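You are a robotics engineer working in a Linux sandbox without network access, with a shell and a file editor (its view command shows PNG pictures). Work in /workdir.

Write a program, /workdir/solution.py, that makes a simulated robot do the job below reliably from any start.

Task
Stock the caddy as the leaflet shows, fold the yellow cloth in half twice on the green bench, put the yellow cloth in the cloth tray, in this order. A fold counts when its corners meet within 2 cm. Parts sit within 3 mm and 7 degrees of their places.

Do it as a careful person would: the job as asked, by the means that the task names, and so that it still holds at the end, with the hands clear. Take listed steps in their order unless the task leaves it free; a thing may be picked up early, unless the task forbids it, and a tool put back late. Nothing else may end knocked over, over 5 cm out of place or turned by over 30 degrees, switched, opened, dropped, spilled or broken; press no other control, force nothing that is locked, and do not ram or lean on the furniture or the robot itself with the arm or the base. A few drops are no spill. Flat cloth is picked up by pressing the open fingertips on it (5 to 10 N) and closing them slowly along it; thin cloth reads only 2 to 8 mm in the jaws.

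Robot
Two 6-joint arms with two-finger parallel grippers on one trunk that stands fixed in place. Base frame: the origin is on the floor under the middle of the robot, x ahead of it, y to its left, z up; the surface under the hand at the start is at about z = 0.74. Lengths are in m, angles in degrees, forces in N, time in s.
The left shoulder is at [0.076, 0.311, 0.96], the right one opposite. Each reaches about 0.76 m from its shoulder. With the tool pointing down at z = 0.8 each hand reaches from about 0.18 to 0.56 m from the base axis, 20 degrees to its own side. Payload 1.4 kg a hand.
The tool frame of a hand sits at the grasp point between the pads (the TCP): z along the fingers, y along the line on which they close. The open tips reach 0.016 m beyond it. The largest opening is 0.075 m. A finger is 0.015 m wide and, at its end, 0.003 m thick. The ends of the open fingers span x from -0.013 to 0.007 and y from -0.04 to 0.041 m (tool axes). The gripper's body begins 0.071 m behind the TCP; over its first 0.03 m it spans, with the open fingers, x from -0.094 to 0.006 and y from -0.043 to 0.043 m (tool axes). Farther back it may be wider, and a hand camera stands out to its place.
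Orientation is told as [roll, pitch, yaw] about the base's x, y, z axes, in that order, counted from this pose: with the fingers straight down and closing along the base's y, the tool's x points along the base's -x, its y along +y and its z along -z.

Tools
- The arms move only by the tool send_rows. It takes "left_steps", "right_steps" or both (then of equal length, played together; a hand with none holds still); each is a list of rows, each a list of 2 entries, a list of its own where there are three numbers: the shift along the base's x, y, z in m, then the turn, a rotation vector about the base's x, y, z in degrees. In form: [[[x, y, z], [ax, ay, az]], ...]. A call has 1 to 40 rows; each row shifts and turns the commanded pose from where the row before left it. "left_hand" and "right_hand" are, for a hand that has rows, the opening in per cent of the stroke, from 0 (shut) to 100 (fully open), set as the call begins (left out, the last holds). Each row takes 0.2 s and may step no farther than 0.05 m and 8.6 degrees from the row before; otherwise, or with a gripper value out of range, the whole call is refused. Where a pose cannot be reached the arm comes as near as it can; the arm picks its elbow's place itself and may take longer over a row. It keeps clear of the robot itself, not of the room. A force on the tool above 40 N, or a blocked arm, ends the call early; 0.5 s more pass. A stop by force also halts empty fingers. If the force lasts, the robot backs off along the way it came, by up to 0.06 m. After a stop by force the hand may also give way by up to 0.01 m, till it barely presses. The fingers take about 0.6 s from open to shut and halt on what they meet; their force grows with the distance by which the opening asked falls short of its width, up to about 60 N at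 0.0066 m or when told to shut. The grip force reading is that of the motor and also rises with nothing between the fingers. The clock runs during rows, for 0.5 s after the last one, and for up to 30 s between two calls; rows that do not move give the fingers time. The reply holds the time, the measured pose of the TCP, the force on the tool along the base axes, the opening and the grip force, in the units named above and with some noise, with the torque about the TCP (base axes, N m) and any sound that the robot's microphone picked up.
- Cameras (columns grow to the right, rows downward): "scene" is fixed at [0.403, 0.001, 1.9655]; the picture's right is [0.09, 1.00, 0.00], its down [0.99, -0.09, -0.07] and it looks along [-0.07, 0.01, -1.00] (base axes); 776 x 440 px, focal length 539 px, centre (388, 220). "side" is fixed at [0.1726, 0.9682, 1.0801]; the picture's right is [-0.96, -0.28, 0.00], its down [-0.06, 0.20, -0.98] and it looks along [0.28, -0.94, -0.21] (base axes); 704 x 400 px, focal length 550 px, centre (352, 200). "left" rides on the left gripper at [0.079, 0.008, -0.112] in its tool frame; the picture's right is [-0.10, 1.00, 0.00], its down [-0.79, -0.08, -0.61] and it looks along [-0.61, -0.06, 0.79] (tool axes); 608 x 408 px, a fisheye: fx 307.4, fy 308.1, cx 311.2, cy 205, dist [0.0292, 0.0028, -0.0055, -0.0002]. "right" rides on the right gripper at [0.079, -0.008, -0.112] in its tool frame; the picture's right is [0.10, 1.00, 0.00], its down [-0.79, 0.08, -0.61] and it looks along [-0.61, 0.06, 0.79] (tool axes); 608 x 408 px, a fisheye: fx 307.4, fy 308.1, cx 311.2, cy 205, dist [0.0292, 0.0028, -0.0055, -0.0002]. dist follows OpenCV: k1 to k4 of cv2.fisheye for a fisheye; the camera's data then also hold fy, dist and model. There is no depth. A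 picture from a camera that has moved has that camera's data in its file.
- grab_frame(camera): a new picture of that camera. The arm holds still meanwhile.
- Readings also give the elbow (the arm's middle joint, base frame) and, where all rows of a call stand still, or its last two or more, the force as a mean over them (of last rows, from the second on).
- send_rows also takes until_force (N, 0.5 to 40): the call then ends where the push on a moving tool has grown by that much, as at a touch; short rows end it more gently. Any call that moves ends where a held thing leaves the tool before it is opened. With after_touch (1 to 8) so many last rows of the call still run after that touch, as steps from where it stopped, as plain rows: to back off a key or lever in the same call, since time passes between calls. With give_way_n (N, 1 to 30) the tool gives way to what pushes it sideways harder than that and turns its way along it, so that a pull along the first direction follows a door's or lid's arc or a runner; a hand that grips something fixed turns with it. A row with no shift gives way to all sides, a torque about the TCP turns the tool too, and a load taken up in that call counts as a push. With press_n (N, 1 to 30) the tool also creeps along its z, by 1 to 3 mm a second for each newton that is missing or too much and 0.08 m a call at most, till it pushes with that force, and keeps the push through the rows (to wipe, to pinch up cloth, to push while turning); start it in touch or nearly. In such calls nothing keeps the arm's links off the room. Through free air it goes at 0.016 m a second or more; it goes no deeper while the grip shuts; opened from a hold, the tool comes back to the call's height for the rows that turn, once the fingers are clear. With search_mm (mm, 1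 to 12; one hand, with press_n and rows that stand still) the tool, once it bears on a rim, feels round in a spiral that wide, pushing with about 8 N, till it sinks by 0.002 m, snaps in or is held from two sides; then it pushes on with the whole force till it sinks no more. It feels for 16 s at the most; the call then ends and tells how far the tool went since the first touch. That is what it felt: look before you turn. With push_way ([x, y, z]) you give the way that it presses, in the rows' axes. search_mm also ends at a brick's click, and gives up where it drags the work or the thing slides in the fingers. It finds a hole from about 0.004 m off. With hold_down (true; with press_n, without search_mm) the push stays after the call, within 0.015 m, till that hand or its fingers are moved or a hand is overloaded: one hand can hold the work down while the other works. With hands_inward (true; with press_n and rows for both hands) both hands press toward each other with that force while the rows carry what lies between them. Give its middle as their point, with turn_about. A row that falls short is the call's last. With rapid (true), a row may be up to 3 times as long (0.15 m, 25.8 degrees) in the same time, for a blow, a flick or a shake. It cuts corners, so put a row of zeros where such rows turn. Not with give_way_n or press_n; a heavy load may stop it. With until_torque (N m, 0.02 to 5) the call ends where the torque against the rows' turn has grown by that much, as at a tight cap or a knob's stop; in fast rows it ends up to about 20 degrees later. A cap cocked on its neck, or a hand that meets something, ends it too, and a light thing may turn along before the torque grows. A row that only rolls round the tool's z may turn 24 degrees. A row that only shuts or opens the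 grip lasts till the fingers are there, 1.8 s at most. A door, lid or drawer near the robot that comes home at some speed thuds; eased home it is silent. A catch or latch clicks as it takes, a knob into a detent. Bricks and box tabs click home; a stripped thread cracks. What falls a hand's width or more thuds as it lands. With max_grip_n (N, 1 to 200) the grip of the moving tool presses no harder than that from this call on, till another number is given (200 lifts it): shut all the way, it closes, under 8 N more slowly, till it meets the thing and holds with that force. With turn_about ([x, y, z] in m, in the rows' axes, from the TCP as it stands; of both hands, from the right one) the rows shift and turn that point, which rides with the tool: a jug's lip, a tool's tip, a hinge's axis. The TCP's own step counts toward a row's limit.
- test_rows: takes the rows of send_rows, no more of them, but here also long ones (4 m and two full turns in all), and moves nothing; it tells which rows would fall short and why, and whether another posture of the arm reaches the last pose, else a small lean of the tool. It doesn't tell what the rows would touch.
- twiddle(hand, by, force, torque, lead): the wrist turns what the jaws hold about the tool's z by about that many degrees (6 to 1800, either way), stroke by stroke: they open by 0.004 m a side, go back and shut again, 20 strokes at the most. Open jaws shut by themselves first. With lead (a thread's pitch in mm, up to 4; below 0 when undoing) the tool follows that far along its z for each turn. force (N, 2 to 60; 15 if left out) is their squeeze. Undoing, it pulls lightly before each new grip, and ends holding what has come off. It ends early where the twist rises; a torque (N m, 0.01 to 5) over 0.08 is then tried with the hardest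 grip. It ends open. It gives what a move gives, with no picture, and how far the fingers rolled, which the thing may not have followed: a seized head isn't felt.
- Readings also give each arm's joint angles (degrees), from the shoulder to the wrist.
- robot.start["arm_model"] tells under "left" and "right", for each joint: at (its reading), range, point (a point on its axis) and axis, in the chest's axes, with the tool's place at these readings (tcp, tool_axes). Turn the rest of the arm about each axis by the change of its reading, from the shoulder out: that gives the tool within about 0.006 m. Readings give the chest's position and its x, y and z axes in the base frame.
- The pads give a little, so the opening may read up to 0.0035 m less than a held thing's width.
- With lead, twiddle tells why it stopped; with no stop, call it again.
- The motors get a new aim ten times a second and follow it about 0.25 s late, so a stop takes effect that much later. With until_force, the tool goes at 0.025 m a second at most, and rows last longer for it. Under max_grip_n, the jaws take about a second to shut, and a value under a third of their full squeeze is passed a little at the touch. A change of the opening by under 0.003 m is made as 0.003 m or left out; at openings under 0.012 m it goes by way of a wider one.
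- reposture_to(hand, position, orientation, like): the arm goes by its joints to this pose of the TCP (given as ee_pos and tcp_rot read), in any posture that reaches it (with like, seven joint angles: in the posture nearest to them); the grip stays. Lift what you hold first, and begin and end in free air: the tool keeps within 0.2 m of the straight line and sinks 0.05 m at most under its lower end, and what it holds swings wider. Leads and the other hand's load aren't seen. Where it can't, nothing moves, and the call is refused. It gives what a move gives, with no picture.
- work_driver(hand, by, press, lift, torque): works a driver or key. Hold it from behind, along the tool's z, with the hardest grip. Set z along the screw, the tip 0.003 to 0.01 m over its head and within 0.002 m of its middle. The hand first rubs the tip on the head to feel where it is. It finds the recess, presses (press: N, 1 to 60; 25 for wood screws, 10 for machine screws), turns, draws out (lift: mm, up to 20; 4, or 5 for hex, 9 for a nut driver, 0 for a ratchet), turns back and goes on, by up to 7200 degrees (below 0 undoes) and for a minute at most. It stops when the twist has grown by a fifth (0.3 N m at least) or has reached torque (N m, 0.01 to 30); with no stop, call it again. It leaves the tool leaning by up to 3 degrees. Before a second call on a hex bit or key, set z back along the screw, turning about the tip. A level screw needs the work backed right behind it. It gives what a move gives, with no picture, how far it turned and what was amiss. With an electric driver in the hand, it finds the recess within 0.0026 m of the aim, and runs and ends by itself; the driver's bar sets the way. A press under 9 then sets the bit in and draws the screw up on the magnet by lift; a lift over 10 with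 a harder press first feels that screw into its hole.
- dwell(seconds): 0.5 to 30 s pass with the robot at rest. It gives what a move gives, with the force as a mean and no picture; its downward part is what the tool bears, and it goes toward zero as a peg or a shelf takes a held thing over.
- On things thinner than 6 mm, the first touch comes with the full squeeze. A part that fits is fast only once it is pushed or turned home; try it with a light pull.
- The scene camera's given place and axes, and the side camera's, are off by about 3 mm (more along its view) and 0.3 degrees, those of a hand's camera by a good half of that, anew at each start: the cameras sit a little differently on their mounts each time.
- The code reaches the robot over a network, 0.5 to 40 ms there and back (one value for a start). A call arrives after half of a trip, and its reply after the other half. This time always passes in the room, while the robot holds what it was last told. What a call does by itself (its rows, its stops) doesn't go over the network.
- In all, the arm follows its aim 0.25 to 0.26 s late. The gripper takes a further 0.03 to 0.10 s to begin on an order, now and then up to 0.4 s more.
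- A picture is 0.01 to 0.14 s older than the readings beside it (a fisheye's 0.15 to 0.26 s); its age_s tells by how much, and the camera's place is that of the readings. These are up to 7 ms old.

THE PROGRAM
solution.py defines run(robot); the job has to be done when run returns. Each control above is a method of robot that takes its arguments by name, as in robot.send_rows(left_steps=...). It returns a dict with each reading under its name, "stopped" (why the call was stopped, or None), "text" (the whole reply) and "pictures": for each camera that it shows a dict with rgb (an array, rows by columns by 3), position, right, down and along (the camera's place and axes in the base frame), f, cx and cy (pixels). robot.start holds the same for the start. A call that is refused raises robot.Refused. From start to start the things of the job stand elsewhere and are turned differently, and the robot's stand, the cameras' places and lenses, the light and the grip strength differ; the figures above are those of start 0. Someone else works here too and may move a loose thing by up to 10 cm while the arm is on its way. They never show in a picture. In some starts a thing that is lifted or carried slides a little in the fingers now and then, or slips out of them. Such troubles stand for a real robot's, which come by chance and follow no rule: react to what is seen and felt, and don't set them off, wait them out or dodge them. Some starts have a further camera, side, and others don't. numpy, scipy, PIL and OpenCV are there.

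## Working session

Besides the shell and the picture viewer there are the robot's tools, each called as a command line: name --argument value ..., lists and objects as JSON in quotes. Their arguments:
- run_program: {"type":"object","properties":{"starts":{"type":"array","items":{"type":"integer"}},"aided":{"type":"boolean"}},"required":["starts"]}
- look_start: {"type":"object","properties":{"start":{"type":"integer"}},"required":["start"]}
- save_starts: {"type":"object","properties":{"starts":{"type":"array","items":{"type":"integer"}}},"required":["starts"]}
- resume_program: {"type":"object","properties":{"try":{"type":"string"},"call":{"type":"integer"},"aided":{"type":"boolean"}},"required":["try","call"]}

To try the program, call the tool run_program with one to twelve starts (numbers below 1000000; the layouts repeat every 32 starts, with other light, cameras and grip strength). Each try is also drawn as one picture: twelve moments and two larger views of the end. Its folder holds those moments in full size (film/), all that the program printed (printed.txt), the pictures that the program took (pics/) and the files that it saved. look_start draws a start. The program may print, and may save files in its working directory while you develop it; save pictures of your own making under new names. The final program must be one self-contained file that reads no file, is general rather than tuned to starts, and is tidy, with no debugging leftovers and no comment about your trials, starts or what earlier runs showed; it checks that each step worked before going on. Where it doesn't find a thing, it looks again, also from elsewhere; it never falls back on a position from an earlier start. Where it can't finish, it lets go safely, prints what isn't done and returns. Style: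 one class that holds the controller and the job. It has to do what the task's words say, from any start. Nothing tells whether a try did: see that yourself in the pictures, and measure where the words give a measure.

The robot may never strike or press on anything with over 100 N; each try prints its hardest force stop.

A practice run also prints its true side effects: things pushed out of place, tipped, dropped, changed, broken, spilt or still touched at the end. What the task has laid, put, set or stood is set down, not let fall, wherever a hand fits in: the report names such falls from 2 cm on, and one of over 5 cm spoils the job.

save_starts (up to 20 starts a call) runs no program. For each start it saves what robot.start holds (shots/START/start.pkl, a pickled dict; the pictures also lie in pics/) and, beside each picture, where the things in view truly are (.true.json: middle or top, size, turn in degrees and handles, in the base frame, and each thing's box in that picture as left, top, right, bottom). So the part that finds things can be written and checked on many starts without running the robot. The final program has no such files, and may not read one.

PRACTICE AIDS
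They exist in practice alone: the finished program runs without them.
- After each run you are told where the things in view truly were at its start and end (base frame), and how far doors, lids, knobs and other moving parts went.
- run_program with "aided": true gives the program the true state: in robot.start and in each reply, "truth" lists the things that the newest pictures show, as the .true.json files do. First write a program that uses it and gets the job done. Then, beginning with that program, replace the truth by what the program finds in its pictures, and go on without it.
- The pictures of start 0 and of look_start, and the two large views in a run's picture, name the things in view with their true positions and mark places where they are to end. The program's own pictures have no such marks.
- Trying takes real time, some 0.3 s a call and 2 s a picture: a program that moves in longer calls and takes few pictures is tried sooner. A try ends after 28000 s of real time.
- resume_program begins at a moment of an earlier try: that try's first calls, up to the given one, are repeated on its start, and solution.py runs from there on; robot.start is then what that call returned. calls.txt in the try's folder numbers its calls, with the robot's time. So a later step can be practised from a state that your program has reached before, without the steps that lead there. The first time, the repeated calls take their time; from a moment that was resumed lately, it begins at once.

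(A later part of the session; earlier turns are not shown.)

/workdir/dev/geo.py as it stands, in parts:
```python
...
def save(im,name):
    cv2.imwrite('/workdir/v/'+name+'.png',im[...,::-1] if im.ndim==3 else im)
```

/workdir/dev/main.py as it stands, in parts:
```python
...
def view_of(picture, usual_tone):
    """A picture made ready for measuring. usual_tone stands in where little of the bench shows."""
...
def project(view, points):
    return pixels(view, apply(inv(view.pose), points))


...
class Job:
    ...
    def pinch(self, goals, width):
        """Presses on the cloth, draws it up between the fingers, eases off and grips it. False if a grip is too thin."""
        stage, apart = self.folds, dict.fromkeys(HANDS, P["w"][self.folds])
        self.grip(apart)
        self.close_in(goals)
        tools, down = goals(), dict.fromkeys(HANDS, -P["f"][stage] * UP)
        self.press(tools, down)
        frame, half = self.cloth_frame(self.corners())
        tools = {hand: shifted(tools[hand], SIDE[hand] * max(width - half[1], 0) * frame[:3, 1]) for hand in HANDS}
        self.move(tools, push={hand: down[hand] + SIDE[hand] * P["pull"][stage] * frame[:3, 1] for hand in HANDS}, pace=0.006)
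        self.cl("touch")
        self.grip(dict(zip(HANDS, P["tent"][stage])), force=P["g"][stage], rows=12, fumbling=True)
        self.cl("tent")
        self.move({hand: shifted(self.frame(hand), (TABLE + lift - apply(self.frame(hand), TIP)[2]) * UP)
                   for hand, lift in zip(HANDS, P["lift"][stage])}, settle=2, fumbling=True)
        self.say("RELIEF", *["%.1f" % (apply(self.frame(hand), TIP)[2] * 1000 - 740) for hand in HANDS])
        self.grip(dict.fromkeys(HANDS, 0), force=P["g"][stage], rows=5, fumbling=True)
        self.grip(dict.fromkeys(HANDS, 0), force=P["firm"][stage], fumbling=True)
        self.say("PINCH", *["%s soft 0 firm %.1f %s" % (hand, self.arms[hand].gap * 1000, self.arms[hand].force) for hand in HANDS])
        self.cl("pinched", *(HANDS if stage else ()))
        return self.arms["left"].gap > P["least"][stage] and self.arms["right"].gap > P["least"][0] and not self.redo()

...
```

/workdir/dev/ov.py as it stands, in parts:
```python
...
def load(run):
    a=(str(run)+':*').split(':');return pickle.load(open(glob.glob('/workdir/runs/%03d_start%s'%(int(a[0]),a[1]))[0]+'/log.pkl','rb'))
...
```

```bash
cd /workdir/runs; for d in 042_*; do echo "== $d"; grep -E "^F1|  S FOLD2|PINCH|RELIEF|PLAN |SLIDE|SPANS|undone" $d/log.txt | sed -E 's/\[[-0-9. ]+\]$//; s/^\[[0-9 ]+\] //; s/soft 0 firm//g; s/\[ ?-?[0-9]+\.[0-9]* +-?[0-9]+\.[0-9]* +-?[0-9]+\.[0-9]* *\]//g' | cut -c1-90 | grep -v "^CLOTH" | tr '\n' '|' | cut -c1-560; echo; done
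```

```text
== 042_start192
PLAN 7.2 [392.8 -95.7] [15, 15]|RELIEF 4.6 4.4|PINCH left  2.0  right  2.0 |SPANS |F1 [-3, 1, -1] [0, 1, -2]|SLIDE 5.3 [400. -80.] -10|F1 [-2, 1, -1] [0, 1, -2]|PLAN 4.3 [391.4 -44. ] [35, 35]|RELIEF 6.1 6.2|PINCH left  2.0  right  2.6 |RELIEF 5.9 6.9|PINCH left  2.0  right  5.5 |RELIEF 6.2 6.0|PINCH left  2.3  right  4.1 |SPANS |  S FOLD2 [[8, 7, 0], [5, 8, 2], [-21, -19, -2], [7, 3, -2]] 39 top 0.765|SLIDE 2.7 [ 381.1 -143.3] 98 (0, 0, 330, 5)|PINCH 3.2|

== 042_start193
PLAN 4.3 [386.3  15.2] [15, 15]|RELIEF 4.3 4.3|PINCH left  2.6  right  2.4 |SPANS |F1 [-1, 18, 0] [32, 19, 0]|SLIDE 5.2 [420.   0.] -10|F1 [-1, 19, 0] [35, 20, 0]|PLAN 4.3 [404.  -19.9] [35, 35]|RELIEF 6.8 5.2|PINCH left  1.9  right  3.8 |RELIEF 6.1 6.6|PINCH left  2.9  right  6.0 |SPANS |  S FOLD2 [[5, -11, 2], [5, 19, 0], [-13, 1, 0], [3, -9, 0]] 31 top 0.77|SLIDE 5.3 [623.4 -74.9] 70 (0, 20, 330, 38)|PINCH 3.8|

== 042_start196
PLAN 4.1 [391.5 -47. ] [15, 15]|RELIEF 4.4 2.8|PINCH left  2.2  right  2.5 |SPANS |F1 [-3, 3, -1] [0, 2, -2]|SLIDE 4.9 [440. -20.] -10|F1 [-4, 3, -1] [0, 2, -2]|PLAN 4.5 [385.5 -10.6] [35, 35]|RELIEF 6.8 5.5|PINCH left  2.0  right  2.7 |RELIEF 5.9 4.8|PINCH left  2.0  right  2.9 |RELIEF 6.4 4.8|PINCH left  2.9  right  2.9 |SPANS |  S FOLD2 [[-4, -2, 0], [12, 12, 2], [-3, -2, 2], [-5, -8, -2]] 27 top 0.758|SLIDE 4.3 [628.3 -65.3] 72 (0, 10, 330, 38)|PINCH 3.2|

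== 042_start198
PLAN 7.0 [ 402.9 -108. ] [38, 15]|RELIEF 18.0 3.2|PINCH left  0.0  right  2.0 |RELIEF 11.2 4.0|PINCH left  2.9  right  2.5 |SPANS |F1 [0, -1, -2] [-5, -2, -1]|SLIDE 5.6 [420. -80.] -10|F1 [-1, 0, -2] [-3, -1, -2]|PLAN 4.3 [394.5 -39. ] [35, 35]|RELIEF 9.7 5.9|PINCH left  2.8  right  2.8 |SPANS |  S FOLD2 [[1, 1, -1], [-2, 3, 1], [1, 2, 2], [0, -6, -3]] 10 top 0.758|SLIDE 5.1 [ 367.1 -219.8] 99 (0, -10, 330, 5)|PINCH 3.6|

== 042_start201
PLAN 4.3 [387.6   7.8] [15, 15]|RELIEF 7.3 5.6|PINCH left  2.2  right  2.2 |SPANS |F1 [0, 0, -2] [-2, 0, -2]|SLIDE 5.3 [420.   0.] -10|F1 [0, 0, -2] [-3, 0, -2]|PLAN 4.3 [387.2 -18.5] [35, 35]|RELIEF 7.6 6.5|PINCH left  2.6  right  3.0 |SPANS |  S FOLD2 [[3, 3, -1], [-2, 2, 1], [-2, 0, 2], [1, -5, -3]] 9 top 0.758|SLIDE 4.0 [597.6 -95.6] 37 (3, 0, 0, 27)|PINCH 3.7|

== 042_start203
PLAN 9.8 [375.5 -34.7] [15, 15]|RELIEF 2.6 3.7|PINCH left  2.0  right  2.4 |SPANS |F1 [-1, 1, -1] [-1, 2, -2]|SLIDE 5.5 [420. -60.] -10|F1 [-1, 1, -1] [-1, 1, -2]|PLAN 4.3 [393.6 -17.5] [35, 35]|RELIEF 4.9 5.8|PINCH left  3.1  right  3.7 |SPANS |  S FOLD2 [[-5, 0, -1], [5, 4, 1], [3, 3, 2], [-3, -7, -3]] 14 top 0.765|SLIDE 3.4 [ 573.5 -111.9] 62 (0, 10, 330, 27)|PINCH 4.1|

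== 042_start204
PLAN 7.2 [387.3 -29.8] [22, 15]|RELIEF 4.6 4.6|PINCH left  2.0  right  2.0 |SPANS |F1 [-2, 1, -1] [-1, 1, -2]|SLIDE 5.4 [420. -60.] -10|F1 [-2, 0, -1] [-1, 1, -2]|PLAN 4.3 [395.9 -20.4] [35, 35]|RELIEF 6.8 6.7|PINCH left  3.4  right  3.1 |SPANS |  S FOLD2 [[-1, 1, -1], [0, 3, 1], [-1, 1, 2], [2, -5, -3]] 9 top 0.753|SLIDE 3.9 [ 589.6 -136. ] 48 (3, 10, 330, 27)|PINCH 3.4|

== 042_start206
PLAN 3.9 [398.7 -55. ] [15, 15]|RELIEF 5.1 3.7|PINCH left  2.2  right  2.2 |SPANS |F1 [1, -1, -1] [-5, -1, -1]|SLIDE 5.3 [420. -60.] -10|F1 [1, -1, -1] [-5, 0, -2]|PLAN 4.1 [394.2 -14.8] [35, 35]|RELIEF 6.2 8.4|PINCH left  2.9  right  2.9 |SPANS |  S FOLD2 [[1, 2, -1], [-3, 1, 1], [-1, 1, 2], [3, -5, -3]] 9 top 0.759|SLIDE 4.9 [ 599.3 -141.3] 73 (0, 20, 330, 27)|PINCH 3.7|

== 042_start207
PLAN 6.6 [400.9 -43.8] [30, 15]|RELIEF 14.4 2.4|PINCH left  1.9  right  2.2 |SPANS |F1 [-33, 16, 0] [-1, 15, -1]|SLIDE 5.6 [440. -60.] -10|F1 [-33, 17, 0] [0, 16, -1]|PLAN 4.3 [393.1 -30.9] [35, 35]|RELIEF 5.9 5.9|PINCH left  3.7  right  2.2 |SPANS |  S FOLD2 [[-14, 17, -1], [-7, 20, 1], [-25, -11, 2], [46, -25, -1]] 74 top 0.76|SLIDE 4.2 [ 554.8 -158.8] 93 (0, 10, 330, 16)|SLIDE 3.2 [ 554.8 -158.7] 93 (0, 10, 300, 16)|PINCH 3.3|

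== 042_start208
PLAN 6.2 [ 393.2 -130.4] [15, 15]|RELIEF 3.8 2.2|PINCH left  1.9  right  2.2 |SPANS |F1 [-1, -5, -2] [-9, -7, -2]|SLIDE 5.4 [420. -80.] 0|F1 [-1, -6, -2] [-10, -6, -2]|PLAN 4.3 [392.1 -44.8] [35, 35]|RELIEF 5.8 4.5|PINCH left  2.6  right  2.2 |SPANS |  S FOLD2 [[-12, 6, -2], [13, 6, 2], [15, 2, 4], [-16, -15, -2]] 36 top 0.763|SLIDE 8.6 [ 637.9 -294.3] 76 (0, -20, 300, 27)|SLIDE 6.3 [ 638.1 -294.1] 76 (0, -20, 300, 27)|SLIDE 6.3 [ 638.3 -293.9] 76 (0, -20, 300, 27)|PINCH 3.0|

== 042_start210
PLAN 5.8 [386.1 -37.5] [15, 15]|RELIEF 3.5 6.5|PINCH left  2.2  right  2.2 |SPANS |F1 [-5, 4, -1] [-2, 3, -2]|SLIDE 5.1 [420.   0.] -10|F1 [-4, 3, -1] [-1, 2, -2]|PLAN 4.3 [403.2 -20.3] [35, 35]|RELIEF 5.7 7.6|PINCH left  4.0  right  2.3 |SPANS |  S FOLD2 [[-8, -6, 0], [12, 12, 0], [0, 1, 2], [-4, -7, -2]] 27 top 0.758|SLIDE 2.9 [547.6 -62.6] 71 (0, 10, 330, 16)|PINCH 3.2|

== 042_start211
SLIDE 4.4 [480.  20.] 0|PLAN 4.1 [381.9 -15.7] [15, 15]|RELIEF 6.7 5.1|PINCH left  2.2  right  2.2 |SPANS |F1 [3, -1, -1] [-5, 0, -2]|SLIDE 6.2 [480.   0.] -10|F1 [2, 0, -1] [-4, 0, -2]|PLAN 5.0 [391.6 -13.2] [35, 35]|RELIEF 8.4 8.2|PINCH left  4.0  right  2.9 |SPANS |  S FOLD2 [[1, 5, -1], [-10, 5, 0], [-8, 3, 2], [18, -13, -1]] 33 top 0.767|SLIDE 5.1 [478.  -63.2] 100 (0, -20, 330, 5)|PINCH 4.0|
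```

```bash
cd /workdir/runs; ls | grep -E "^03[0-9]" | tr '\n' ' '; echo; for d in 03[3-7]_*; do echo -n "$d "; grep -E "^VAR" $d/log.txt | cut -c1-100 | tr '\n' ' '; grep -E "^RES" $d/log.txt | cut -c1-100; done
```

```text
030_start10 030_start19 030_start26 030_start29 030_start3 030_start35 030_start39 030_start42 030_start51 030_start58 030_start61 030_start7 032_start10 032_start106 032_start131 032_start138 032_start163 032_start170 032_start3 032_start35 032_start42 032_start67 032_start74 032_start99 033_start10 033_start106 033_start29 033_start3 033_start35 033_start39 033_start42 033_start61 033_start67 033_start7 033_start74 033_start99 034_start10 034_start19 034_start24 034_start29 034_start3 034_start35 034_start39 034_start42 034_start5 034_start51 034_start67 034_start7 035_start10 035_start19 035_start29 035_start3 035_start35 035_start39 035_start42 035_start51 035_start61 035_start67 035_start7 035_start99 036_start10 036_start19 036_start29 036_start3 036_start35 036_start39 036_start42 036_start51 036_start61 036_start67 036_start7 036_start99 037_start10 037_start131 037_start163 037_start19 037_start3 037_start35 037_start39 037_start42 037_start51 037_start61 037_start67 037_start99 038_start10 038_start13 038_start17 038_start19 038_start2 038_start27 038_start29 038_start3 038_start31 038_start5 038_start7 038_start8 039_start10 039_start13 039_start17 039_start19 039_start2 039_start27 039_start29 039_start3 039_start31 039_start5 039_start7 039_start8 
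033_start10 VAR {} 033_start106 VAR {'diag': True, 'deep': 0.028} 033_start29 VAR {'deep': 0.012} 033_start3 VAR {} 033_start35 VAR {'deep': 0.012} 033_start39 VAR {'diag': True, 'deep': 0.028} 033_start42 VAR {'deep': 0.012} 033_start61 VAR {'deep': 0.03, 'scoop': (62, 55)} 033_start67 VAR {'deep': 0.03, 'scoop': (62, 55)} 033_start7 VAR {} 033_start74 VAR {'deep': 0.03, 'scoop': (62, 55)} 033_start99 VAR {'diag': True, 'deep': 0.028} 034_start10 VAR {} 034_start19 VAR {} 034_start24 VAR {'scoop': (30,), 'deep': 0.002, 'sweep': (0.05, 0.05, 0.05)} 034_start29 VAR {} 034_start3 VAR {} 034_start35 VAR {'deep': 0.01, 'sweep': (0.09, 0.09, 0.06)} 034_start39 VAR {'deep': 0.01, 'sweep': (0.09, 0.09, 0.06)} 034_start42 VAR {'spot': -0.1, 'spread': (0.03, 0.03), 'deep': 0.01} 034_start5 VAR {'deep': 0.01, 'sweep': (0.09, 0.09, 0.06)} 034_start51 VAR {'spot': -0.1, 'spread': (0.03, 0.03), 'deep': 0.01} 034_start67 VAR {'scoop': (30,), 'deep': 0.002, 'sweep': (0.05, 0.05, 0.05)} 034_start7 VAR {'scoop': (30,), 'deep': 0.002, 'sweep': (0.05, 0.05, 0.05)} 035_start10 VAR {} 035_start19 VAR {'tent': (0, 0), 'vee': 0.018, 'deep': 0.032} 035_start29 VAR {'tent': (0, 0), 'vee': 0.018, 'deep': 0.032} 035_start3 VAR {} 035_start35 VAR {'lift': (0.008, 0.01), 'even': 0.024, 'deep': 0.02} 035_start39 VAR {} 035_start42 VAR {'lift': (0.008, 0.01), 'even': 0.024, 'deep': 0.02} 035_start51 VAR {'w': (0.04, 0.04), 'tent': (0.012, 0.016), 'lift': (0.004, 0.006), 'even': 0.02} 035_start61 VAR {'w': (0.04, 0.04), 'tent': (0.012, 0.016), 'lift': (0.004, 0.006), 'even': 0.02} 035_start67 VAR {'tent': (0, 0), 'vee': 0.018, 'deep': 0.032} 035_start7 VAR {'lift': (0.008, 0.01), 'even': 0.024, 'deep': 0.02} 035_start99 VAR {'w': (0.04, 0.04), 'tent': (0.012, 0.016), 'lift': (0.004, 0.006), 'even': 0.02}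 036_start10 VAR {} 036_start19 VAR {'high': 0.036} 036_start29 VAR {'edge': 'corner', 'arm': 0.105, 'diag': 45, 'launch': 0.295, 'deep': 0.034} 036_start3 VAR {} 036_start35 VAR {'high': 0.036} 036_start39 VAR {} 036_start42 VAR {'high': 0.036} 036_start51 VAR {'edge': 'corner', 'arm': 0.105, 'diag': 45, 'launch': 0.295, 'deep': 0.034} 036_start61 VAR {'edge': 0} 036_start67 VAR {'high': 0.07, 'roll3': (45, 30, 15)} 036_start7 VAR {'high': 0.07, 'roll3': (45, 30, 15)} 036_start99 VAR {'edge': 0} 037_start10 VAR {'tent': (0.016, 0.027), 'inset': ((0.014, 0.014), (0.018, 0.024))} 037_start131 VAR {'tent': (0.016, 0.027), 'inset': ((0.014, 0.014), (0.018, 0.008))} 037_start163 VAR {'tent': (0.016, 0.027), 'inset': ((0.014, 0.014), (0.018, 0.024))} 037_start19 VAR {'tent': (0.016, 0.027), 'inset': ((0.014, 0.014), (0.018, 0.008))} 037_start3 VAR {'tent': (0.016, 0.027), 'inset': ((0.014, 0.014), (0.018, 0.008))} 037_start35 VAR {'tent': (0.016, 0.027), 'inset': ((0.014, 0.014), (0.018, 0.024))} 037_start39 VAR {'tent': (0.016, 0.027), 'inset': ((0.014, 0.014), (0.018, 0.024))} 037_start42 VAR {'tent': (0.016, 0.027), 'inset': ((0.014, 0.014), (0.018, 0.008))} 037_start51 VAR {'tent': (0.016, 0.027), 'inset': ((0.014, 0.014), (0.018, 0.024))} 037_start61 VAR {'tent': (0.016, 0.027), 'inset': ((0.014, 0.014), (0.018, 0.008))} 037_start67 VAR {'tent': (0.016, 0.027), 'inset': ((0.014, 0.014), (0.018, 0.008))} 037_start99 VAR {'tent': (0.016, 0.027), 'inset': ((0.014, 0.014), (0.018, 0.024))} 
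```

```bash
cd /workdir/dev; cat ov.py | head -70; cd ../runs; grep -E "CLOTH|PINCH|RELIEF|TEXT" 042_start193/log.txt | cut -c1-260 | head -24
```

```text
from main import *;import geo,sys,glob,pickle
def load(run):
    a=(str(run)+':*').split(':');return pickle.load(open(glob.glob('/workdir/runs/%03d_start%s'%(int(a[0]),a[1]))[0]+'/log.pkl','rb'))
def looks(log):
    out=[];n=0
    for k,kw,r in log:
        if k not in('state','start'): n+=1
        if k=='grab_frame': pic=r['pictures'][kw['camera']];tr=r.get('truth');m=n
        if k=='state': out.append((m,pic,kw,tr))
    return out
def draw(pic,st,k=1,dots=True,crop=None):
    v=view_of(pic,np.array([-.2,-.18,4.6],np.float32));v.pose=st['eye'];c=st['camera']
    if c in HANDS:
        own=hand_hulls(st['gap'][c]);mask_out(v,[apply(st['frames'][c],h) for h in own[:1]+own[3:]])
    im=cv2.resize((255*(pic['rgb']/255.)**.8).astype(np.uint8),None,fx=k,fy=k,interpolation=cv2.INTER_CUBIC)
    if dots:
        m=cv2.resize(v.clear,None,fx=k,fy=k,interpolation=cv2.INTER_NEAREST);im[cv2.morphologyEx(m,cv2.MORPH_GRADIENT,np.ones((2,2)))>0]=(255,0,255)
        B={n:(KINDS[n],f) for n,f in st['frames'].items() if n in KINDS}
        for n,(kd,f) in B.items():
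            for u in visible_edges(v,kd,f,[b for m,b in B.items() if m!=n])[1]: cv2.circle(im,tuple(np.round((u+.5)*k-.5).astype(int)),0 if k<2 else 1,(0,255,255) if n in st['seen'] else (255,80,80),-1)
    if crop: im=im[int(crop[1]*k):int(crop[3]*k),int(crop[0]*k):int(crop[2]*k)]
    return im
if __name__=='__main__':
    L={m:(p,st) for m,p,st,tr in looks(load(sys.argv[1]))};ims=[];o=eval('dict(%s)'%(sys.argv[3] if len(sys.argv)>3 else ''));cols=o.pop('cols',2)
    for m in eval(sys.argv[2]):
        if m not in L: continue
        im=np.ascontiguousarray(draw(*L[m],**o));cv2.putText(im,str(m),(3,14),0,.5,(255,255,255),1);ims.append(im)
    g=geo.grid(ims,cols)
    if g.shape[1]>1300: g=cv2.resize(g,None,fx=1300/g.shape[1],fy=1300/g.shape[1],interpolation=cv2.INTER_AREA)
    geo.save(g,'a')
[164 227] CLOTH survey [[337, 204, 741], [331, -92, 741], [626, -83, 741], [632, 184, 741]] top 0.765
[177 247] CLOTH touch [[340, 205, 741], [331, -93, 741], [625, -90, 741], [633, 190, 741]] l [467, 190, 741] roll -0.3 d [-127, -137, 157, 166] r [465, -85, 742] roll 0.4 d [133, 134, -160, -161] top 0.758
[178 252] CLOTH tent [[355, 204, 741], [343, -95, 741], [608, -100, 741], [618, 199, 741]] top 0.758
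[179 253] RELIEF 4.3 4.3
[181 256] PINCH left soft 0 firm 2.6 [-0.3  0.4 -0.8] right soft 0 firm 2.4 [-0.9 -0.4  0.5]
[181 256] CLOTH pinched [[352, 201, 741], [348, -98, 741], [612, -99, 741], [618, 199, 741]] l [468, 192, 747] roll -0.0 d [-116, -120, 144, 150] r [461, -85, 746] roll 1.6 d [114, 113, -151, -152] top 0.763
[184 262] CLOTH lifted [[586, 148, 759], [581, -150, 775], [582, -130, 746], [604, 166, 766]] top 0.905
[186 269] CLOTH laid [[539, 145, 741], [503, -152, 741], [536, -135, 741], [539, 163, 741]] top 0.756
[193 280] CLOTH survey [[539, 145, 741], [503, -152, 741], [536, -135, 741], [539, 163, 741]] top 0.755
[200 306] CLOTH survey [[332, 97, 741], [611, -10, 741], [603, 29, 741], [314, 102, 741]] top 0.757
[213 326] CLOTH touch [[332, 96, 741], [614, -4, 741], [605, 33, 741], [314, 100, 741]] l [443, 53, 743] roll -0.2 d [-118, 180, 162, -136] r [419, -52, 744] roll -0.1 d [122, -176, -158, 140] top 0.758
[214 331] CLOTH tent [[349, 99, 741], [604, 7, 741], [593, 45, 741], [332, 104, 741]] top 0.761
[215 334] RELIEF 6.8 5.2
[217 337] PINCH left soft 0 firm 1.9 [ 1.9 -1.   0.2] right soft 0 firm 3.8 [1.2 0.1 0.4]
[219 337] CLOTH pinched [[348, 93, 741], [601, 2, 741], [591, 41, 741], [331, 97, 741]] l [444, 53, 747] roll -0.2 d [-102, 165, 146, -120] r [418, -49, 746] roll 0.4 d [102, -165, -146, 120] top 0.764
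[225 343] CLOTH undone [[328, 96, 741], [609, 12, 741], [600, 47, 741], [310, 99, 741]] top 0.755
[237 354] CLOTH touch [[327, 94, 741], [611, 13, 741], [602, 48, 741], [310, 97, 741]] l [440, 54, 742] roll -0.3 d [-119, 175, 160, -136] r [422, -50, 744] roll 0.2 d [122, -173, -157, 139] top 0.754
[238 359] CLOTH tent [[341, 94, 741], [600, 21, 741], [589, 56, 741], [323, 98, 741]] top 0.762
[239 361] RELIEF 6.1 6.6
[241 364] PINCH left soft 0 firm 2.9 [ 0.9 -0.6  0.4] right soft 0 firm 6.0 [1.5 0.7 0. ]
[243 364] CLOTH pinched [[343, 88, 741], [599, 12, 741], [589, 48, 741], [326, 91, 741]] l [441, 53, 746] roll -0.2 d [-103, 163, 147, -120] r [420, -49, 747] roll 0.8 d [101, -164, -148, 118] top 0.763
[246 371] CLOTH lifted [[605, -13, 773], [625, -28, 744], [634, -10, 763], [603, -12, 758]] top 0.913
[248 377] CLOTH laid [[552, -4, 743], [580, -17, 741], [570, 8, 741], [556, -3, 741]] top 0.78
[256 394] CLOTH FOLD2 [[554, -4, 743], [582, -17, 741], [572, 7, 741], [557, -4, 741]] top 0.77
```

View /workdir/runs/042_start207/film.png

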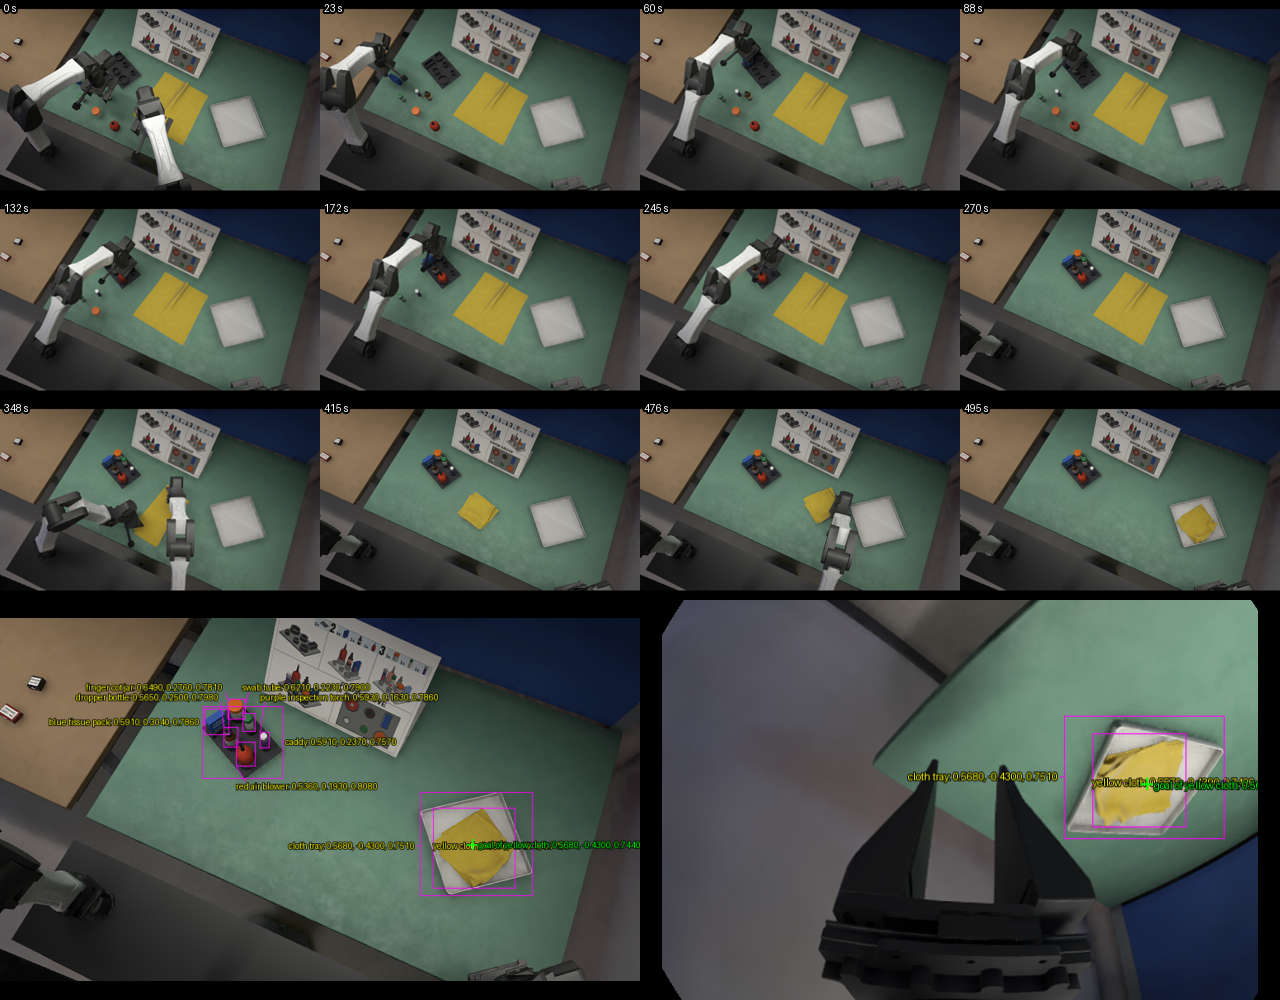

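```bash
cd /workdir/runs; grep -E "SIGHT|CLOTH (survey|touch)|HERE|PLAN " 042_start193/log.txt | cut -c1-200 | head -18; for d in 042_*; do echo -n "${d:9} "; grep -E "CLOTH (touch)" $d/log.txt | sed -E 's/.*\]\] l //; s/roll [-0-9.]+//g; s/top.*//' | head -1; done;  for d in 042_*; do echo -n "${d:9} "; grep -E "CLOTH (touch)" $d/log.txt | grep " l " | sed -E 's/.*\]\] l //; s/roll [-0-9.]+//g; s/top.*//' | tail -1; done
```

```text
[158 215] SIGHT scene 8 [314.2 -95.7] [614.  -82.5] [619.3 184.6] [317.4 204.3]
[160 221] SIGHT right 6 [314.3 -95.4] [615.5 -81.3] [617.7 183.7] [319.5 205.9]
[162 223] SIGHT right 5 [315.  -94.9] [616.4 -77.5] [617.9 184. ] [321.5 205.5]
[164 227] SIGHT scene 8 [315.2 -94.3] [614.5 -80.6] [619.5 185.9] [318.2 205.1]
[164 227] CLOTH survey [[337, 204, 741], [331, -92, 741], [626, -83, 741], [632, 184, 741]] top 0.765
[164 227] HERE 4.3 [466.8  54. ] -1 [302. 283.]
[164 227] PLAN 4.3 [386.3  15.2] [15, 15]
[168 238] SIGHT left 5 [314.9 -94.1] [614.2 -80.5] [617.6 184.9] [317.4 204. ]
[169 238] SIGHT right 5 [315.7 -91.7] [614.6 -79.5] [617.6 185.3] [317.4 204.3]
[171 240] SIGHT left 4 [315.5 -91.7] [614.6 -79.5] [617.3 185.1] [317.2 203.9]
[172 240] SIGHT right 4 [316.  -91.5] [614.6 -79. ] [617.3 185.2] [317.2 204. ]
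[174 242] SIGHT left 4 [316.  -91.5] [614.7 -79. ] [617.3 185.3] [317.6 203.8]
[175 242] SIGHT right 4 [316.3 -91. ] [614.5 -78.8] [617.3 185.5] [317.6 203.9]
[177 247] CLOTH touch [[340, 205, 741], [331, -93, 741], [625, -90, 741], [633, 190, 741]] l [467, 190, 741] roll -0.3 d [-127, -137, 157, 166] r [465, -85, 742] roll 0.4 d [133, 134, -160, -161] top 
[191 279] SIGHT scene 8 [379.5 160.1] [ 362.8 -142.1] [ 527.6 -135. ] [529.  165.2]
[193 280] SIGHT scene 8 [379.5 160.1] [ 363. -142.] [ 527.7 -135. ] [528.8 165.4]
[193 280] CLOTH survey [[539, 145, 741], [503, -152, 741], [536, -135, 741], [539, 163, 741]] top 0.755
[193 280] HERE inf [449.8  15.5] -90 [300.5 157. ]
192 [400, 4, 742]  d [-143, -141, 148, 153] r [432, -268, 743]  d [150, 142, -146, -147] 
193 [467, 190, 741]  d [-127, -137, 157, 166] r [465, -85, 742]  d [133, 134, -160, -161] 
196 [406, 118, 743]  d [-164, -166, 130, 132] r [480, -144, 742]  d [169, 168, -128, -127] 
198 [516, -26, 740]  d [-142, -150, 146, 154] r [481, -298, 742]  d [146, 148, -147, -150] 
201 [448, 142, 744]  d [-135, -142, 154, 161] r [446, -127, 742]  d [134, 135, -160, -163] 
203 [389, 65, 741]  d [-152, -150, 145, 145] r [347, -208, 741]  d [152, 149, -147, -145] 
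204 [539, 91, 738]  d [-142, -142, 154, 154] r [505, -184, 741]  d [145, 143, -153, -152] 
206 [393, 42, 741]  d [-135, -147, 147, 159] r [401, -228, 744]  d [142, 145, -149, -153] 
207 [537, 37, 741]  d [-153, -155, 141, 143] r [494, -235, 740]  d [150, 147, -149, -147] 
208 [474, 1, 740]  d [-145, -145, 149, 150] r [511, -278, 738]  d [147, 146, -149, -148] 
210 [510, 127, 742]  d [-157, -157, 139, 139] r [535, -142, 743]  d [161, 158, -137, -135] 
211 [475, 163, 743]  d [-130, -134, 159, 164] r [483, -109, 744]  d [136, 135, -158, -158] 
192 [421, -30, 743]  d [-136, 147, 145, -140] r [386, -127, 744]  d [137, -146, -145, 141] 
193 [440, 54, 742]  d [-119, 175, 160, -136] r [422, -50, 744]  d [122, -173, -157, 139] 
196 [451, 29, 744]  d [-165, 129, 128, -167] r [436, -75, 743]  d [165, -129, -128, 166] 
198 [439, -33, 743]  d [-145, 154, 153, -145] r [413, -134, 743]  d [147, -152, -152, 146] 
201 [445, 48, 745]  d [-136, 162, 163, -136] r [420, -53, 743]  d [133, -165, -165, 133] 
203 [438, -10, 741]  d [-148, 150, 148, -150] r [405, -113, 741]  d [148, -150, -148, 149] 
204 [439, -13, 742]  d [-144, 154, 154, -145] r [406, -117, 742]  d [144, -155, -154, 145] 
206 [436, -8, 742]  d [-141, 158, 158, -140] r [411, -109, 745]  d [145, -154, -154, 144] 
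207 [464, -5, 742]  d [-151, 148, 131, -165] r [433, -114, 740]  d [148, -151, -134, 162] 
208 [433, -29, 742]  d [-148, 150, 157, -142] r [418, -136, 740]  d [148, -150, -157, 142] 
210 [443, 50, 744]  d [-156, 140, 138, -159] r [419, -50, 745]  d [159, -137, -135, 162] 
211 [494, 62, 743]  d [-135, 164, 164, -134] r [470, -40, 745]  d [139, -160, -160, 138] 
```

```bash
cd /workdir/src; sed -n '/^def cloth_patch/,$p' b_vision.py; sed -n 1,75p b_vision.py
```

```text
def cloth_patch(view):
    """The yellow cloth on the bench: its area, the points of its outline with their normals, and which are in clear view."""
    cell = CELL / 2
    yellow, places = table_map(view, likeness(view.tones, "yellow", view.shade), TABLE + MM, cell)
    clear = table_map(view, view.clear, TABLE + MM, cell)[0] > 0.99
    patch = cv2.morphologyEx(((yellow > 0.5) & clear).astype(np.uint8), cv2.MORPH_CLOSE, np.ones((3, 3), np.uint8))
    contours = cv2.findContours(patch, cv2.RETR_EXTERNAL, cv2.CHAIN_APPROX_NONE)[0]
    areas = np.array([cv2.contourArea(contour) * cell ** 2 for contour in contours])
    if areas.max(initial=0) < 0.001:
        return None
    kept = np.flatnonzero(areas > (0.5 if view.fisheye is None else 0.05) * areas.max())
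    columns, rows = np.concatenate([contours[k][:, 0] for k in kept]).T
    free = cv2.erode(clear.astype(np.uint8), np.ones((5, 5), np.uint8))[rows, columns] > 0
    slopes = np.gradient(cv2.GaussianBlur(patch.astype(np.float32), (0, 0), 2))
    normals = -unit(np.c_[slopes[0][rows, columns], slopes[1][rows, columns], np.zeros(len(rows))])
    return Bag(area=areas[kept].sum(), rim=places[rows, columns] + cell / 2 * normals, normals=normals, free=free)


def corners_of(patch):
    """The corners of the box round a patch of cloth, anticlockwise from the near right one."""
    box = np.c_[cv2.boxPoints(cv2.minAreaRect(patch.rim[:, :2].astype(np.float32))), [TABLE] * 4]
    return box[np.argsort([wrap(bearing(corner - box.mean(0))) for corner in box])]


# ---------------------------------------------------------------- pictures

# A tone is (log red/green, log blue/green, log brightness), each less that of the bench. A colour is
# a streak in the first two, from its pale end to its deep one, with a width and a range of brightness.
COLOURS = {
    "bench": ((0, 0), (0, 0), 0.07, -0.8, 0.35), "grey": ((0.2, 0.11), (0.25, 0.21), 0.07, -1.5, 1.3),
    "white": ((0.2, 0.11), (0.23, 0.2), 0.1, 0.2, 1.5), "label": ((0.19, 0.07), (0.13, 0.31), 0.09, -0.8, 0.4),
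    "black": ((0.07, 0.04), (0.25, 0.11), 0.17, -3, -0.65), "murky": ((0.02, -0.04), (0.42, -0.19), 0.12, -1.9, -0.6),
    "brown": ((0.35, -0.04), (0.74, -0.34), 0.13, -2, -0.45), "yellow": ((0.32, -0.42), (0.34, -0.9), 0.17, -1, 0.7),
    "orange": ((0.7, -0.28), (0.9, -1.0), 0.14, -0.9, 0.6), "red": ((0.72, -0.02), (1.27, -0.16), 0.15, -1.8, 0.1),
    "purple": ((0.16, 0.3), (0.54, 0.81), 0.11, -1.6, -0.3), "blue": ((-0.06, 0.45), (-0.38, 0.91), 0.17, -1.5, 0.4),
    "green": ((-0.22, -0.14), (-0.58, -0.39), 0.11, -1.2, 0.3),
}


def likeness(tones, colour, shade=0.0):
    """How well tones match a colour, from 0 to 1. shade is how much darker it may be than in the open."""
    pale, deep, width, darkest, brightest = COLOURS[colour]
    red, blue, light = tones[..., 0] - pale[0], tones[..., 1] - pale[1], tones[..., 2]
    dr, db = deep[0] - pale[0], deep[1] - pale[1]
    depth = np.clip((red * dr + blue * db) / (dr ** 2 + db ** 2 + 1e-9), 0, 1)
    aside = np.maximum(np.hypot(red - depth * dr, blue - depth * db) - width, 0)
    return np.exp(-((aside / 0.04) ** 2 + ((light - np.clip(light, darkest - shade, brightest)) / 0.15) ** 2) / 2)


def camera_pose(picture):
    return pose(picture["position"], Rotation.from_matrix(
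        np.array([picture["right"], picture["down"], picture["along"]]).T).as_matrix())


def view_of(picture, usual_tone):
    """A picture made ready for measuring. usual_tone stands in where little of the bench shows."""
    rgb = picture["rgb"].astype(np.float32)
    logs = np.log(cv2.GaussianBlur(rgb, (0, 0), 0.8) + 8)
    tones = np.dstack([logs[..., 0] - logs[..., 1], logs[..., 2] - logs[..., 1], logs.mean(2)])
    bench = (tones[..., 0] < -0.1) & (tones[..., 0] > -0.42) & (tones[..., 1] < 0.02) & (tones[..., 2] > 3.5)
    tone = np.median(tones[bench], 0) if bench.sum() > 4000 else usual_tone
    tones -= tone
    weight, light = (cv2.blur(cv2.blur(layer.astype(np.float32), (61, 61)), (61, 61))
                     for layer in (bench, bench * tones[..., 2]))
    tones[..., 2] -= light / (weight + 0.01)
    return Bag(image=cv2.GaussianBlur(np.log(rgb + 20), (0, 0), 0.6), tones=tones, tone=tone,
               clear=np.ones(bench.shape, np.uint8), pose=camera_pose(picture), shade=0.0,
               focal=np.array([picture["f"], picture.get("fy", picture["f"])]),
               centre=np.array([picture["cx"], picture["cy"]]),
               fisheye=np.array(picture["dist"]) if picture.get("model") == "fisheye" else None)


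def pixels(view, points):
    """Where points, given in the camera's axes, show in its picture."""
    if view.fisheye is None:
        return points[..., :2] / np.maximum(points[..., 2:], 1e-3) * view.focal + view.centre
    aside = np.maximum(np.hypot(points[..., 0], points[..., 1]), 1e-9)
    angle = np.minimum(np.arctan2(aside, points[..., 2]), 1.5)
    bent = angle * np.polyval([*view.fisheye[::-1], 1], angle ** 2)
    return points[..., :2] * (bent / aside)[..., None] * view.focal + view.centre


def project(view, points):
    return pixels(view, apply(inv(view.pose), points))


def sample(image, spots):
    """The image's values at pixel positions of any shape; zero outside it."""
    flat = spots.reshape(-1, 2).astype(np.float32)
    padded = np.resize(flat, (len(flat) // 1024 + 1, 1024, 2)) if len(flat) else np.zeros((1, 1024, 2), np.float32)
    values = cv2.remap(image, padded, None, cv2.INTER_LINEAR).reshape(-1, *image.shape[2:])
    return values[:len(flat)].reshape(spots.shape[:-1] + image.shape[2:])


def mask_out(view, hulls):
    """Marks the picture's rim and what lies behind convex pieces, given by their corners, as not clear."""
    for corners in hulls:
```

```bash
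cd /workdir; ls -lt --time-style=+%H:%M dev | awk '{print $6,$7,$5}' | tr '\n' ';' | cut -c1-3000; echo; ls runs | cut -c1-3 | uniq -c | tr '\n' ' '; ls runs/020_* | head -20; ls *.md *.txt 2>/dev/null
```

```text
  ;09:09 main.py 107442;09:09 v_.py 7;09:08 e_cloth_41.txt 26394;09:08 d_caddy_41.txt 19944;09:08 c_core_41.txt 22645;09:08 sway2.py 1143;09:07 sway.py 915;08:48 mk.py 85;08:48 x6.py 3968;08:48 x8.py 1294;08:48 c_core_39.txt 22587;08:48 d_caddy_39.txt 17975;08:47 sw.py 1075;08:47 ov.py 1872;08:43 si2.py 648;08:42 si.py 602;08:37 x7.py 1715;08:37 jr2.py 637;08:36 jr.py 1455;08:35 jp.py 323;08:35 jd.pkl 3621876;08:35 jd.py 1497;08:34 lag.py 978;08:34 pecks.py 448;07:51 fake.py 3870;07:49 replay.py 2959;07:40 rstat.py 740;07:40 dbg.py 2684;07:40 e_cloth_38.txt 26694;07:40 d_caddy_38.txt 16691;07:40 c_core_38.txt 20560;07:37 slides.py 1222;07:33 held.py 1199;06:08 c_core_37.txt 20155;06:08 d_caddy_13.txt 14728;06:08 e_cloth_37.txt 26065;06:06 an8.py 623;06:05 an9.py 464;06:03 tab5.py 1320;06:02 tab4.py 1335;05:44 x4.py 1704;05:42 moved.py 605;05:40 tab3.py 1139;05:38 tents.py 935;05:37 tab2.py 955;05:19 t1.py 2119;05:19 e_cloth_35.txt 25487;04:53 e_cloth_34.txt 22831;04:51 ps.py 1132;04:24 e_cloth_33.txt 23120;04:23 bz.py 743;04:21 chev.py 1182;04:20 tab1.py 634;04:18 tab.py 1364;03:57 t4.py 844;03:51 aim.py 1772;03:51 rect.py 842;02:27 e_cloth_30.txt 20094;02:04 t3.sh 288;01:39 t1.sh 205;01:39 t2.py 426;01:37 e_cloth_28.txt 16539;01:35 lay2.py 404;01:27 sm.sh 216;01:12 t1_flip.txt 1901;01:12 e_cloth_flip.txt 15751;00:44 e_cloth_23.txt 16144;00:42 snaps 4096;00:33 queue.txt 174;00:33 r1.py 2517;00:32 snap23.py 1440;00:32 sol23.py 95652;00:11 x5.py 2918;23:55 e_cloth_21.txt 16273;23:29 mk21.py 498;23:05 e_cloth_z.txt 11949;22:44 var.py 200;22:44 e_cloth_mid.txt 15266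;22:19 t_cplan.py 1651;22:19 e_cloth_old.txt 14980;22:15 cv.py 933;21:48 armarm.py 1561;21:46 pv.py 1177;21:38 x3.py 5736;21:34 t_cl.py 723;21:30 lay.py 1191;21:28 yawchk.py 828;21:28 ovm.py 516;21:11 x2.py 965;21:08 t_far.py 981;20:40 t_det.py 1445;20:20 tones3.py 1033;20:20 tones.pkl 1006562;20:19 tones2.py 1561;20:18 tones.py 1352;20:11 x1.py 2062;20:10 t_plan.py 1288;20:07 t_map.py 400;19:59 an7b.py 1457;19:58 an7.pkl 11012;19:58 an7.py 1041;19:54 e3.py 3790;19:49 col.py 3228;19:48 armfit2.py 2069;19:48 akin.py 1097;19:42 show.py 1114;19:42 e2.py 1475;19:42 expbase.py 3645;19:41 armfit.py 880;19:41 V1.pkl 103319931;19:40 ba.py 2561;19:40 V0.pkl 111264804;19:40 models0.py 3538;19:40 vis0.py 5313;19:35 e1.py 1476;19:29 kin.py 1513;19:28 geo.py 1622;19:28 mont.py 662;

      1 003       1 004       1 005       1 006       1 007       1 008       1 009       1 010       1 011       4 012      12 013       6 014       4 015      10 016      12 017      12 019      12 020      12 021      12 022      12 023       1 024       1 025       1 026      12 027      12 028      12 029      12 030      12 032      12 033      12 034      12 035      12 036      12 037      12 038      12 039       6 040      12 041      12 042 runs/020_start10:
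calls.txt
film
film.png
log.pkl
log.txt
pics
printed.txt
solution.py

runs/020_start19:
calls.txt
film
film.png
log.pkl
log.txt
pics
printed.txt
solution.py
```

```bash
cd /workdir/dev; cat tents.py tab4.py; cd ../runs; for s in 192 196 208 210 211; do echo == $s; grep -E "CLOTH" 042_start$s/log.txt | awk '/survey/{n++} n>=3' | sed -E 's/roll [-0-9.]+//g; s/, /,/g; s/CLOTH //' | sed -E 's/ l \[.*top/ top/' | grep -vE "LAUNCH|TRAY" | cut -c1-120 | head -20 | tail -8; done
```

```text
# left-hand crops round the fingertips in fold 2: python tents.py "35:3 36:3"
from ov import *
import re
ims=[];hand=sys.argv[2] if len(sys.argv)>2 else 'left'
for run in sys.argv[1].split():
    a,b=run.split(':');T=open('/workdir/runs/%03d_start%s/log.txt'%(int(a),b)).read()
    T=T[[m.start() for m in re.finditer('PLAN ',T)][1]:]
    ns=[int(x) for x in re.findall(r'\[(\d+) \d+\] (?:CENTRE %s|CLOTH tent|CLOTH raised)'%hand,T)][:4]
    res=re.search(r'S FOLD2.*\] (\d+) top',T);n=0
    for k,kw,r in load(run):
        if k not in('state','start'): n+=1
        if k=='grab_frame' and n in ns and kw['camera']==hand:
            im=cv2.resize(r['pictures'][hand]['rgb'][95:235,235:395],(216,189),interpolation=cv2.INTER_CUBIC);im=np.ascontiguousarray((255*(im/255.)**.65).astype(np.uint8))
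            cv2.putText(im,'%s %d: %s'%(run,n,res and res.group(1)),(3,14),0,.45,(255,0,0),1);ims.append(im)
geo.save(geo.grid(ims,6),'a')
import re,sys,glob,ast,numpy as np
for run in sys.argv[1:]:
  rows=[]
  for d in sorted(glob.glob('/workdir/runs/%03d_start*'%int(run)),key=lambda d:(int(d.split('start')[1])%32,d)):
    A=open(d+'/log.txt').read().split('\n')
    k=[i for i,l in enumerate(A) if 'PLAN ' in l]
    if len(k)<2: continue
    L=A[k[1]:];g=lambda p:[l for l in L if p in l]
    if not g('S FOLD2'): continue
    C=lambda t:np.array(ast.literal_eval(re.search(r'\[\[.*?\]\]',g('CLOTH '+t)[0]).group(0)),float)
    c0=C('touch');u=(c0[1]-c0[0]);u/=np.linalg.norm(u);out=''
    for t in('tent','pinched'):
        if not g('CLOTH '+t): continue
        m=(C(t)-c0)@u;out+=' %s b %3.0f %3.0f t %3.0f %3.0f |'%(t[0],m[0],-m[1],m[3],-m[2])
    p=re.findall(r'soft ([\d.]+) firm ([\d.]+)',g('PINCH left')[0])
    S=np.array(ast.literal_eval(re.search(r'\[\[.*?\]\]',g('S FOLD2')[0]).group(0)))
    v=[l for l in A if l.startswith('VAR')];name=re.search(r"'name': '(\w+)'",v[0]) if v else None
    res=re.findall(r'S (?:LAUNCH|TRAY) .*\]\] (\d+)','\n'.join(L))
    rows.append('%s %s %3s%s g %s %s | in %3d %3d out %3d %3d | %d %s'%(name.group(1) if name else '',run,d.split('start')[1],out,p[0][1],p[1][1],*(S[1]-S[0])[:2],*(S[2]-S[3])[:2],max(np.linalg.norm(a-b) for a in S for b in S),' '.join(res)))
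  print('\n'.join(sorted(rows,key=lambda r:r.split()[0])))
== 192
[263 391] touch [[301,39,741],[566,-61,741],[564,-61,743],[296,37,742]] top 0.751
[264 396] tent [[314,36,741],[556,-54,741],[554,-54,743],[308,35,742]] top 0.76
[271 404] pinched [[307,34,741],[550,-45,741],[541,-36,743],[303,33,742]] top 0.763
[274 410] lifted [[607,-32,760],[611,-30,764],[609,-5,792],[603,-34,760]] top 0.909
[276 417] laid [[541,-19,743],[543,-16,745],[524,16,741],[537,-17,741]] top 0.758
[286 437] FOLD2 [[542,-20,743],[544,-17,745],[525,15,741],[538,-18,741]] top 0.765
[301 467] touch [[394,-20,743],[392,-18,745],[353,-23,741],[390,-24,741]] r [385,-219,747]  d [196,198,195,192] top 0.76
[308 473] pinched [[392,-20,743],[390,-18,745],[351,-25,741],[389,-24,741]] r [385,-191,746]  d [168,170,164,164] top 0.
== 196
[265 388] touch [[289,67,741],[581,34,741],[580,34,743],[287,64,742]] top 0.748
[266 393] tent [[304,69,741],[569,41,741],[566,42,743],[301,66,742]] top 0.758
[271 398] pinched [[305,70,741],[569,33,741],[567,33,743],[302,68,742]] top 0.761
[274 405] lifted [[571,22,763],[592,-1,756],[598,14,773],[567,20,763]] top 0.909
[276 412] laid [[516,36,743],[526,17,744],[516,35,745],[509,38,741]] top 0.763
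[284 428] FOLD2 [[517,35,743],[527,16,745],[517,34,745],[511,37,741]] top 0.758
[299 463] touch [[637,45,743],[657,36,745],[638,43,745],[631,42,741]] r [585,-143,747]  d [192,191,191,187] top 0.758
[306 470] pinched [[642,51,743],[662,41,745],[641,47,746],[636,49,741]] r [594,-118,746]  d [172,170,169,168] top 0.762
== 208
[222 345] touch [[289,4,741],[584,-38,741],[589,-49,743],[295,3,743]] top 0.752
[223 350] tent [[301,-1,741],[569,-28,741],[573,-37,743],[307,-3,743]] top 0.757
[228 356] pinched [[307,1,741],[568,-41,741],[567,-47,743],[321,0,743]] top 0.767
[231 362] lifted [[619,7,767],[612,-18,767],[616,-21,775],[582,16,779]] top 0.915
[233 369] laid [[544,23,741],[543,-3,745],[539,-4,746],[525,28,741]] top 0.764
[242 384] FOLD2 [[546,22,741],[544,-3,745],[540,-5,747],[526,28,741]] top 0.763
[271 458] touch [[648,-186,741],[661,-208,745],[657,-212,746],[629,-191,741]] r [594,-378,747]  d [196,180,175,185] top 
[279 465] pinched [[647,-176,741],[662,-201,745],[658,-208,747],[627,-182,741]] r [600,-352,746]  d [179,161,153,167] to
== 210
[220 330] touch [[295,103,741],[582,29,741],[580,28,743],[291,100,742]] top 0.748
[221 335] tent [[313,101,741],[569,41,741],[566,40,743],[307,98,742]] top 0.757
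[226 341] pinched [[310,96,741],[568,41,741],[565,40,743],[305,92,742]] top 0.761
[229 347] lifted [[593,19,771],[616,-7,760],[618,3,775],[576,16,769]] top 0.911
[231 354] laid [[538,30,743],[551,8,743],[542,22,745],[535,26,741]] top 0.759
[239 370] FOLD2 [[539,31,743],[553,8,743],[544,22,745],[537,27,741]] top 0.758
[254 402] touch [[551,35,743],[576,26,743],[559,31,745],[551,31,741]] r [495,-153,750]  d [193,193,192,189] top 0.758
[261 409] pinched [[551,44,743],[577,35,744],[560,39,745],[551,40,741]] r [510,-125,749]  d [169,170,168,165] top 0.762
== 211
[262 425] touch [[368,113,741],[659,44,741],[658,39,743],[370,115,742]] top 0.748
[263 430] tent [[387,118,741],[645,51,741],[645,47,743],[387,118,743]] top 0.757
[268 436] pinched [[387,112,741],[643,41,741],[642,37,743],[388,112,743]] top 0.76
[271 442] lifted [[591,-6,751],[619,-4,755],[627,-7,760],[587,-23,754]] top 0.908
[273 449] laid [[555,-1,741],[560,8,742],[558,7,744],[531,-9,741]] top 0.766
[281 465] FOLD2 [[555,-1,741],[560,8,742],[557,8,744],[531,-8,741]] top 0.767
[296 497] touch [[470,43,741],[463,50,742],[462,47,744],[471,18,741]] r [467,-151,748]  d [189,197,194,164] top 0.767
[303 504] pinched [[458,52,741],[451,57,742],[450,53,744],[461,28,741]] r [467,-122,748]  d [170,176,172,146] top 0.77
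```

```bash
cd /workdir/dev; cat > pv2.py <<'E'
# python pv2.py RUN "starts" : pinched pictures (left,right) of fold 2 and scene after fold 2
from ov import *
import re
rows=[]
for b in sys.argv[2].split():
    a=int(sys.argv[1]);T=open('/workdir/runs/%03d_start%s/log.txt'%(a,b)).read()
    T2=T[:T.index('CLOTH FOLD2')]
    n1=int(re.findall(r'\[(\d+) \d+\] CLOTH pinched',T2)[-1]);n2=int(re.findall(r'\[(\d+) \d+\] CLOTH FOLD2',T)[0])
    res=re.search(r'S FOLD2.*\] (\d+) top',T).group(1);n=0;ims={}
    for k,kw,r in load('%d:%s'%(a,b)):
        if k not in('state','start'): n+=1
        if k=='grab_frame':
            c=kw['camera'];p=r['pictures'][c]
            if n in(n1-1,n1) and c!='scene': ims[c]=p['rgb'][40:260,154:474]
            if n==n2:
                t=[t for t in r['truth'] if t['name']=='yellow cloth'][0];v=view_of(p,np.zeros(3,np.float32));u=project(v,np.array(t['centre'])).astype(int)
                ims['s']=cv2.resize(p['rgb'][u[1]-55:u[1]+55,u[0]-55:u[0]+55],(220,220),interpolation=cv2.INTER_CUBIC)
    im=np.ascontiguousarray((255*(np.hstack([ims['left'],ims['right'],ims['s']])/255.)**.75).astype(np.uint8));cv2.putText(im,'%s: %s'%(b,res),(3,14),0,.5,(255,0,0),1);rows.append(im)
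geo.save(np.vstack(rows),'a')
E
python pv2.py 42 "192 196 208 210 211 201"
```

```text
(no output)
```

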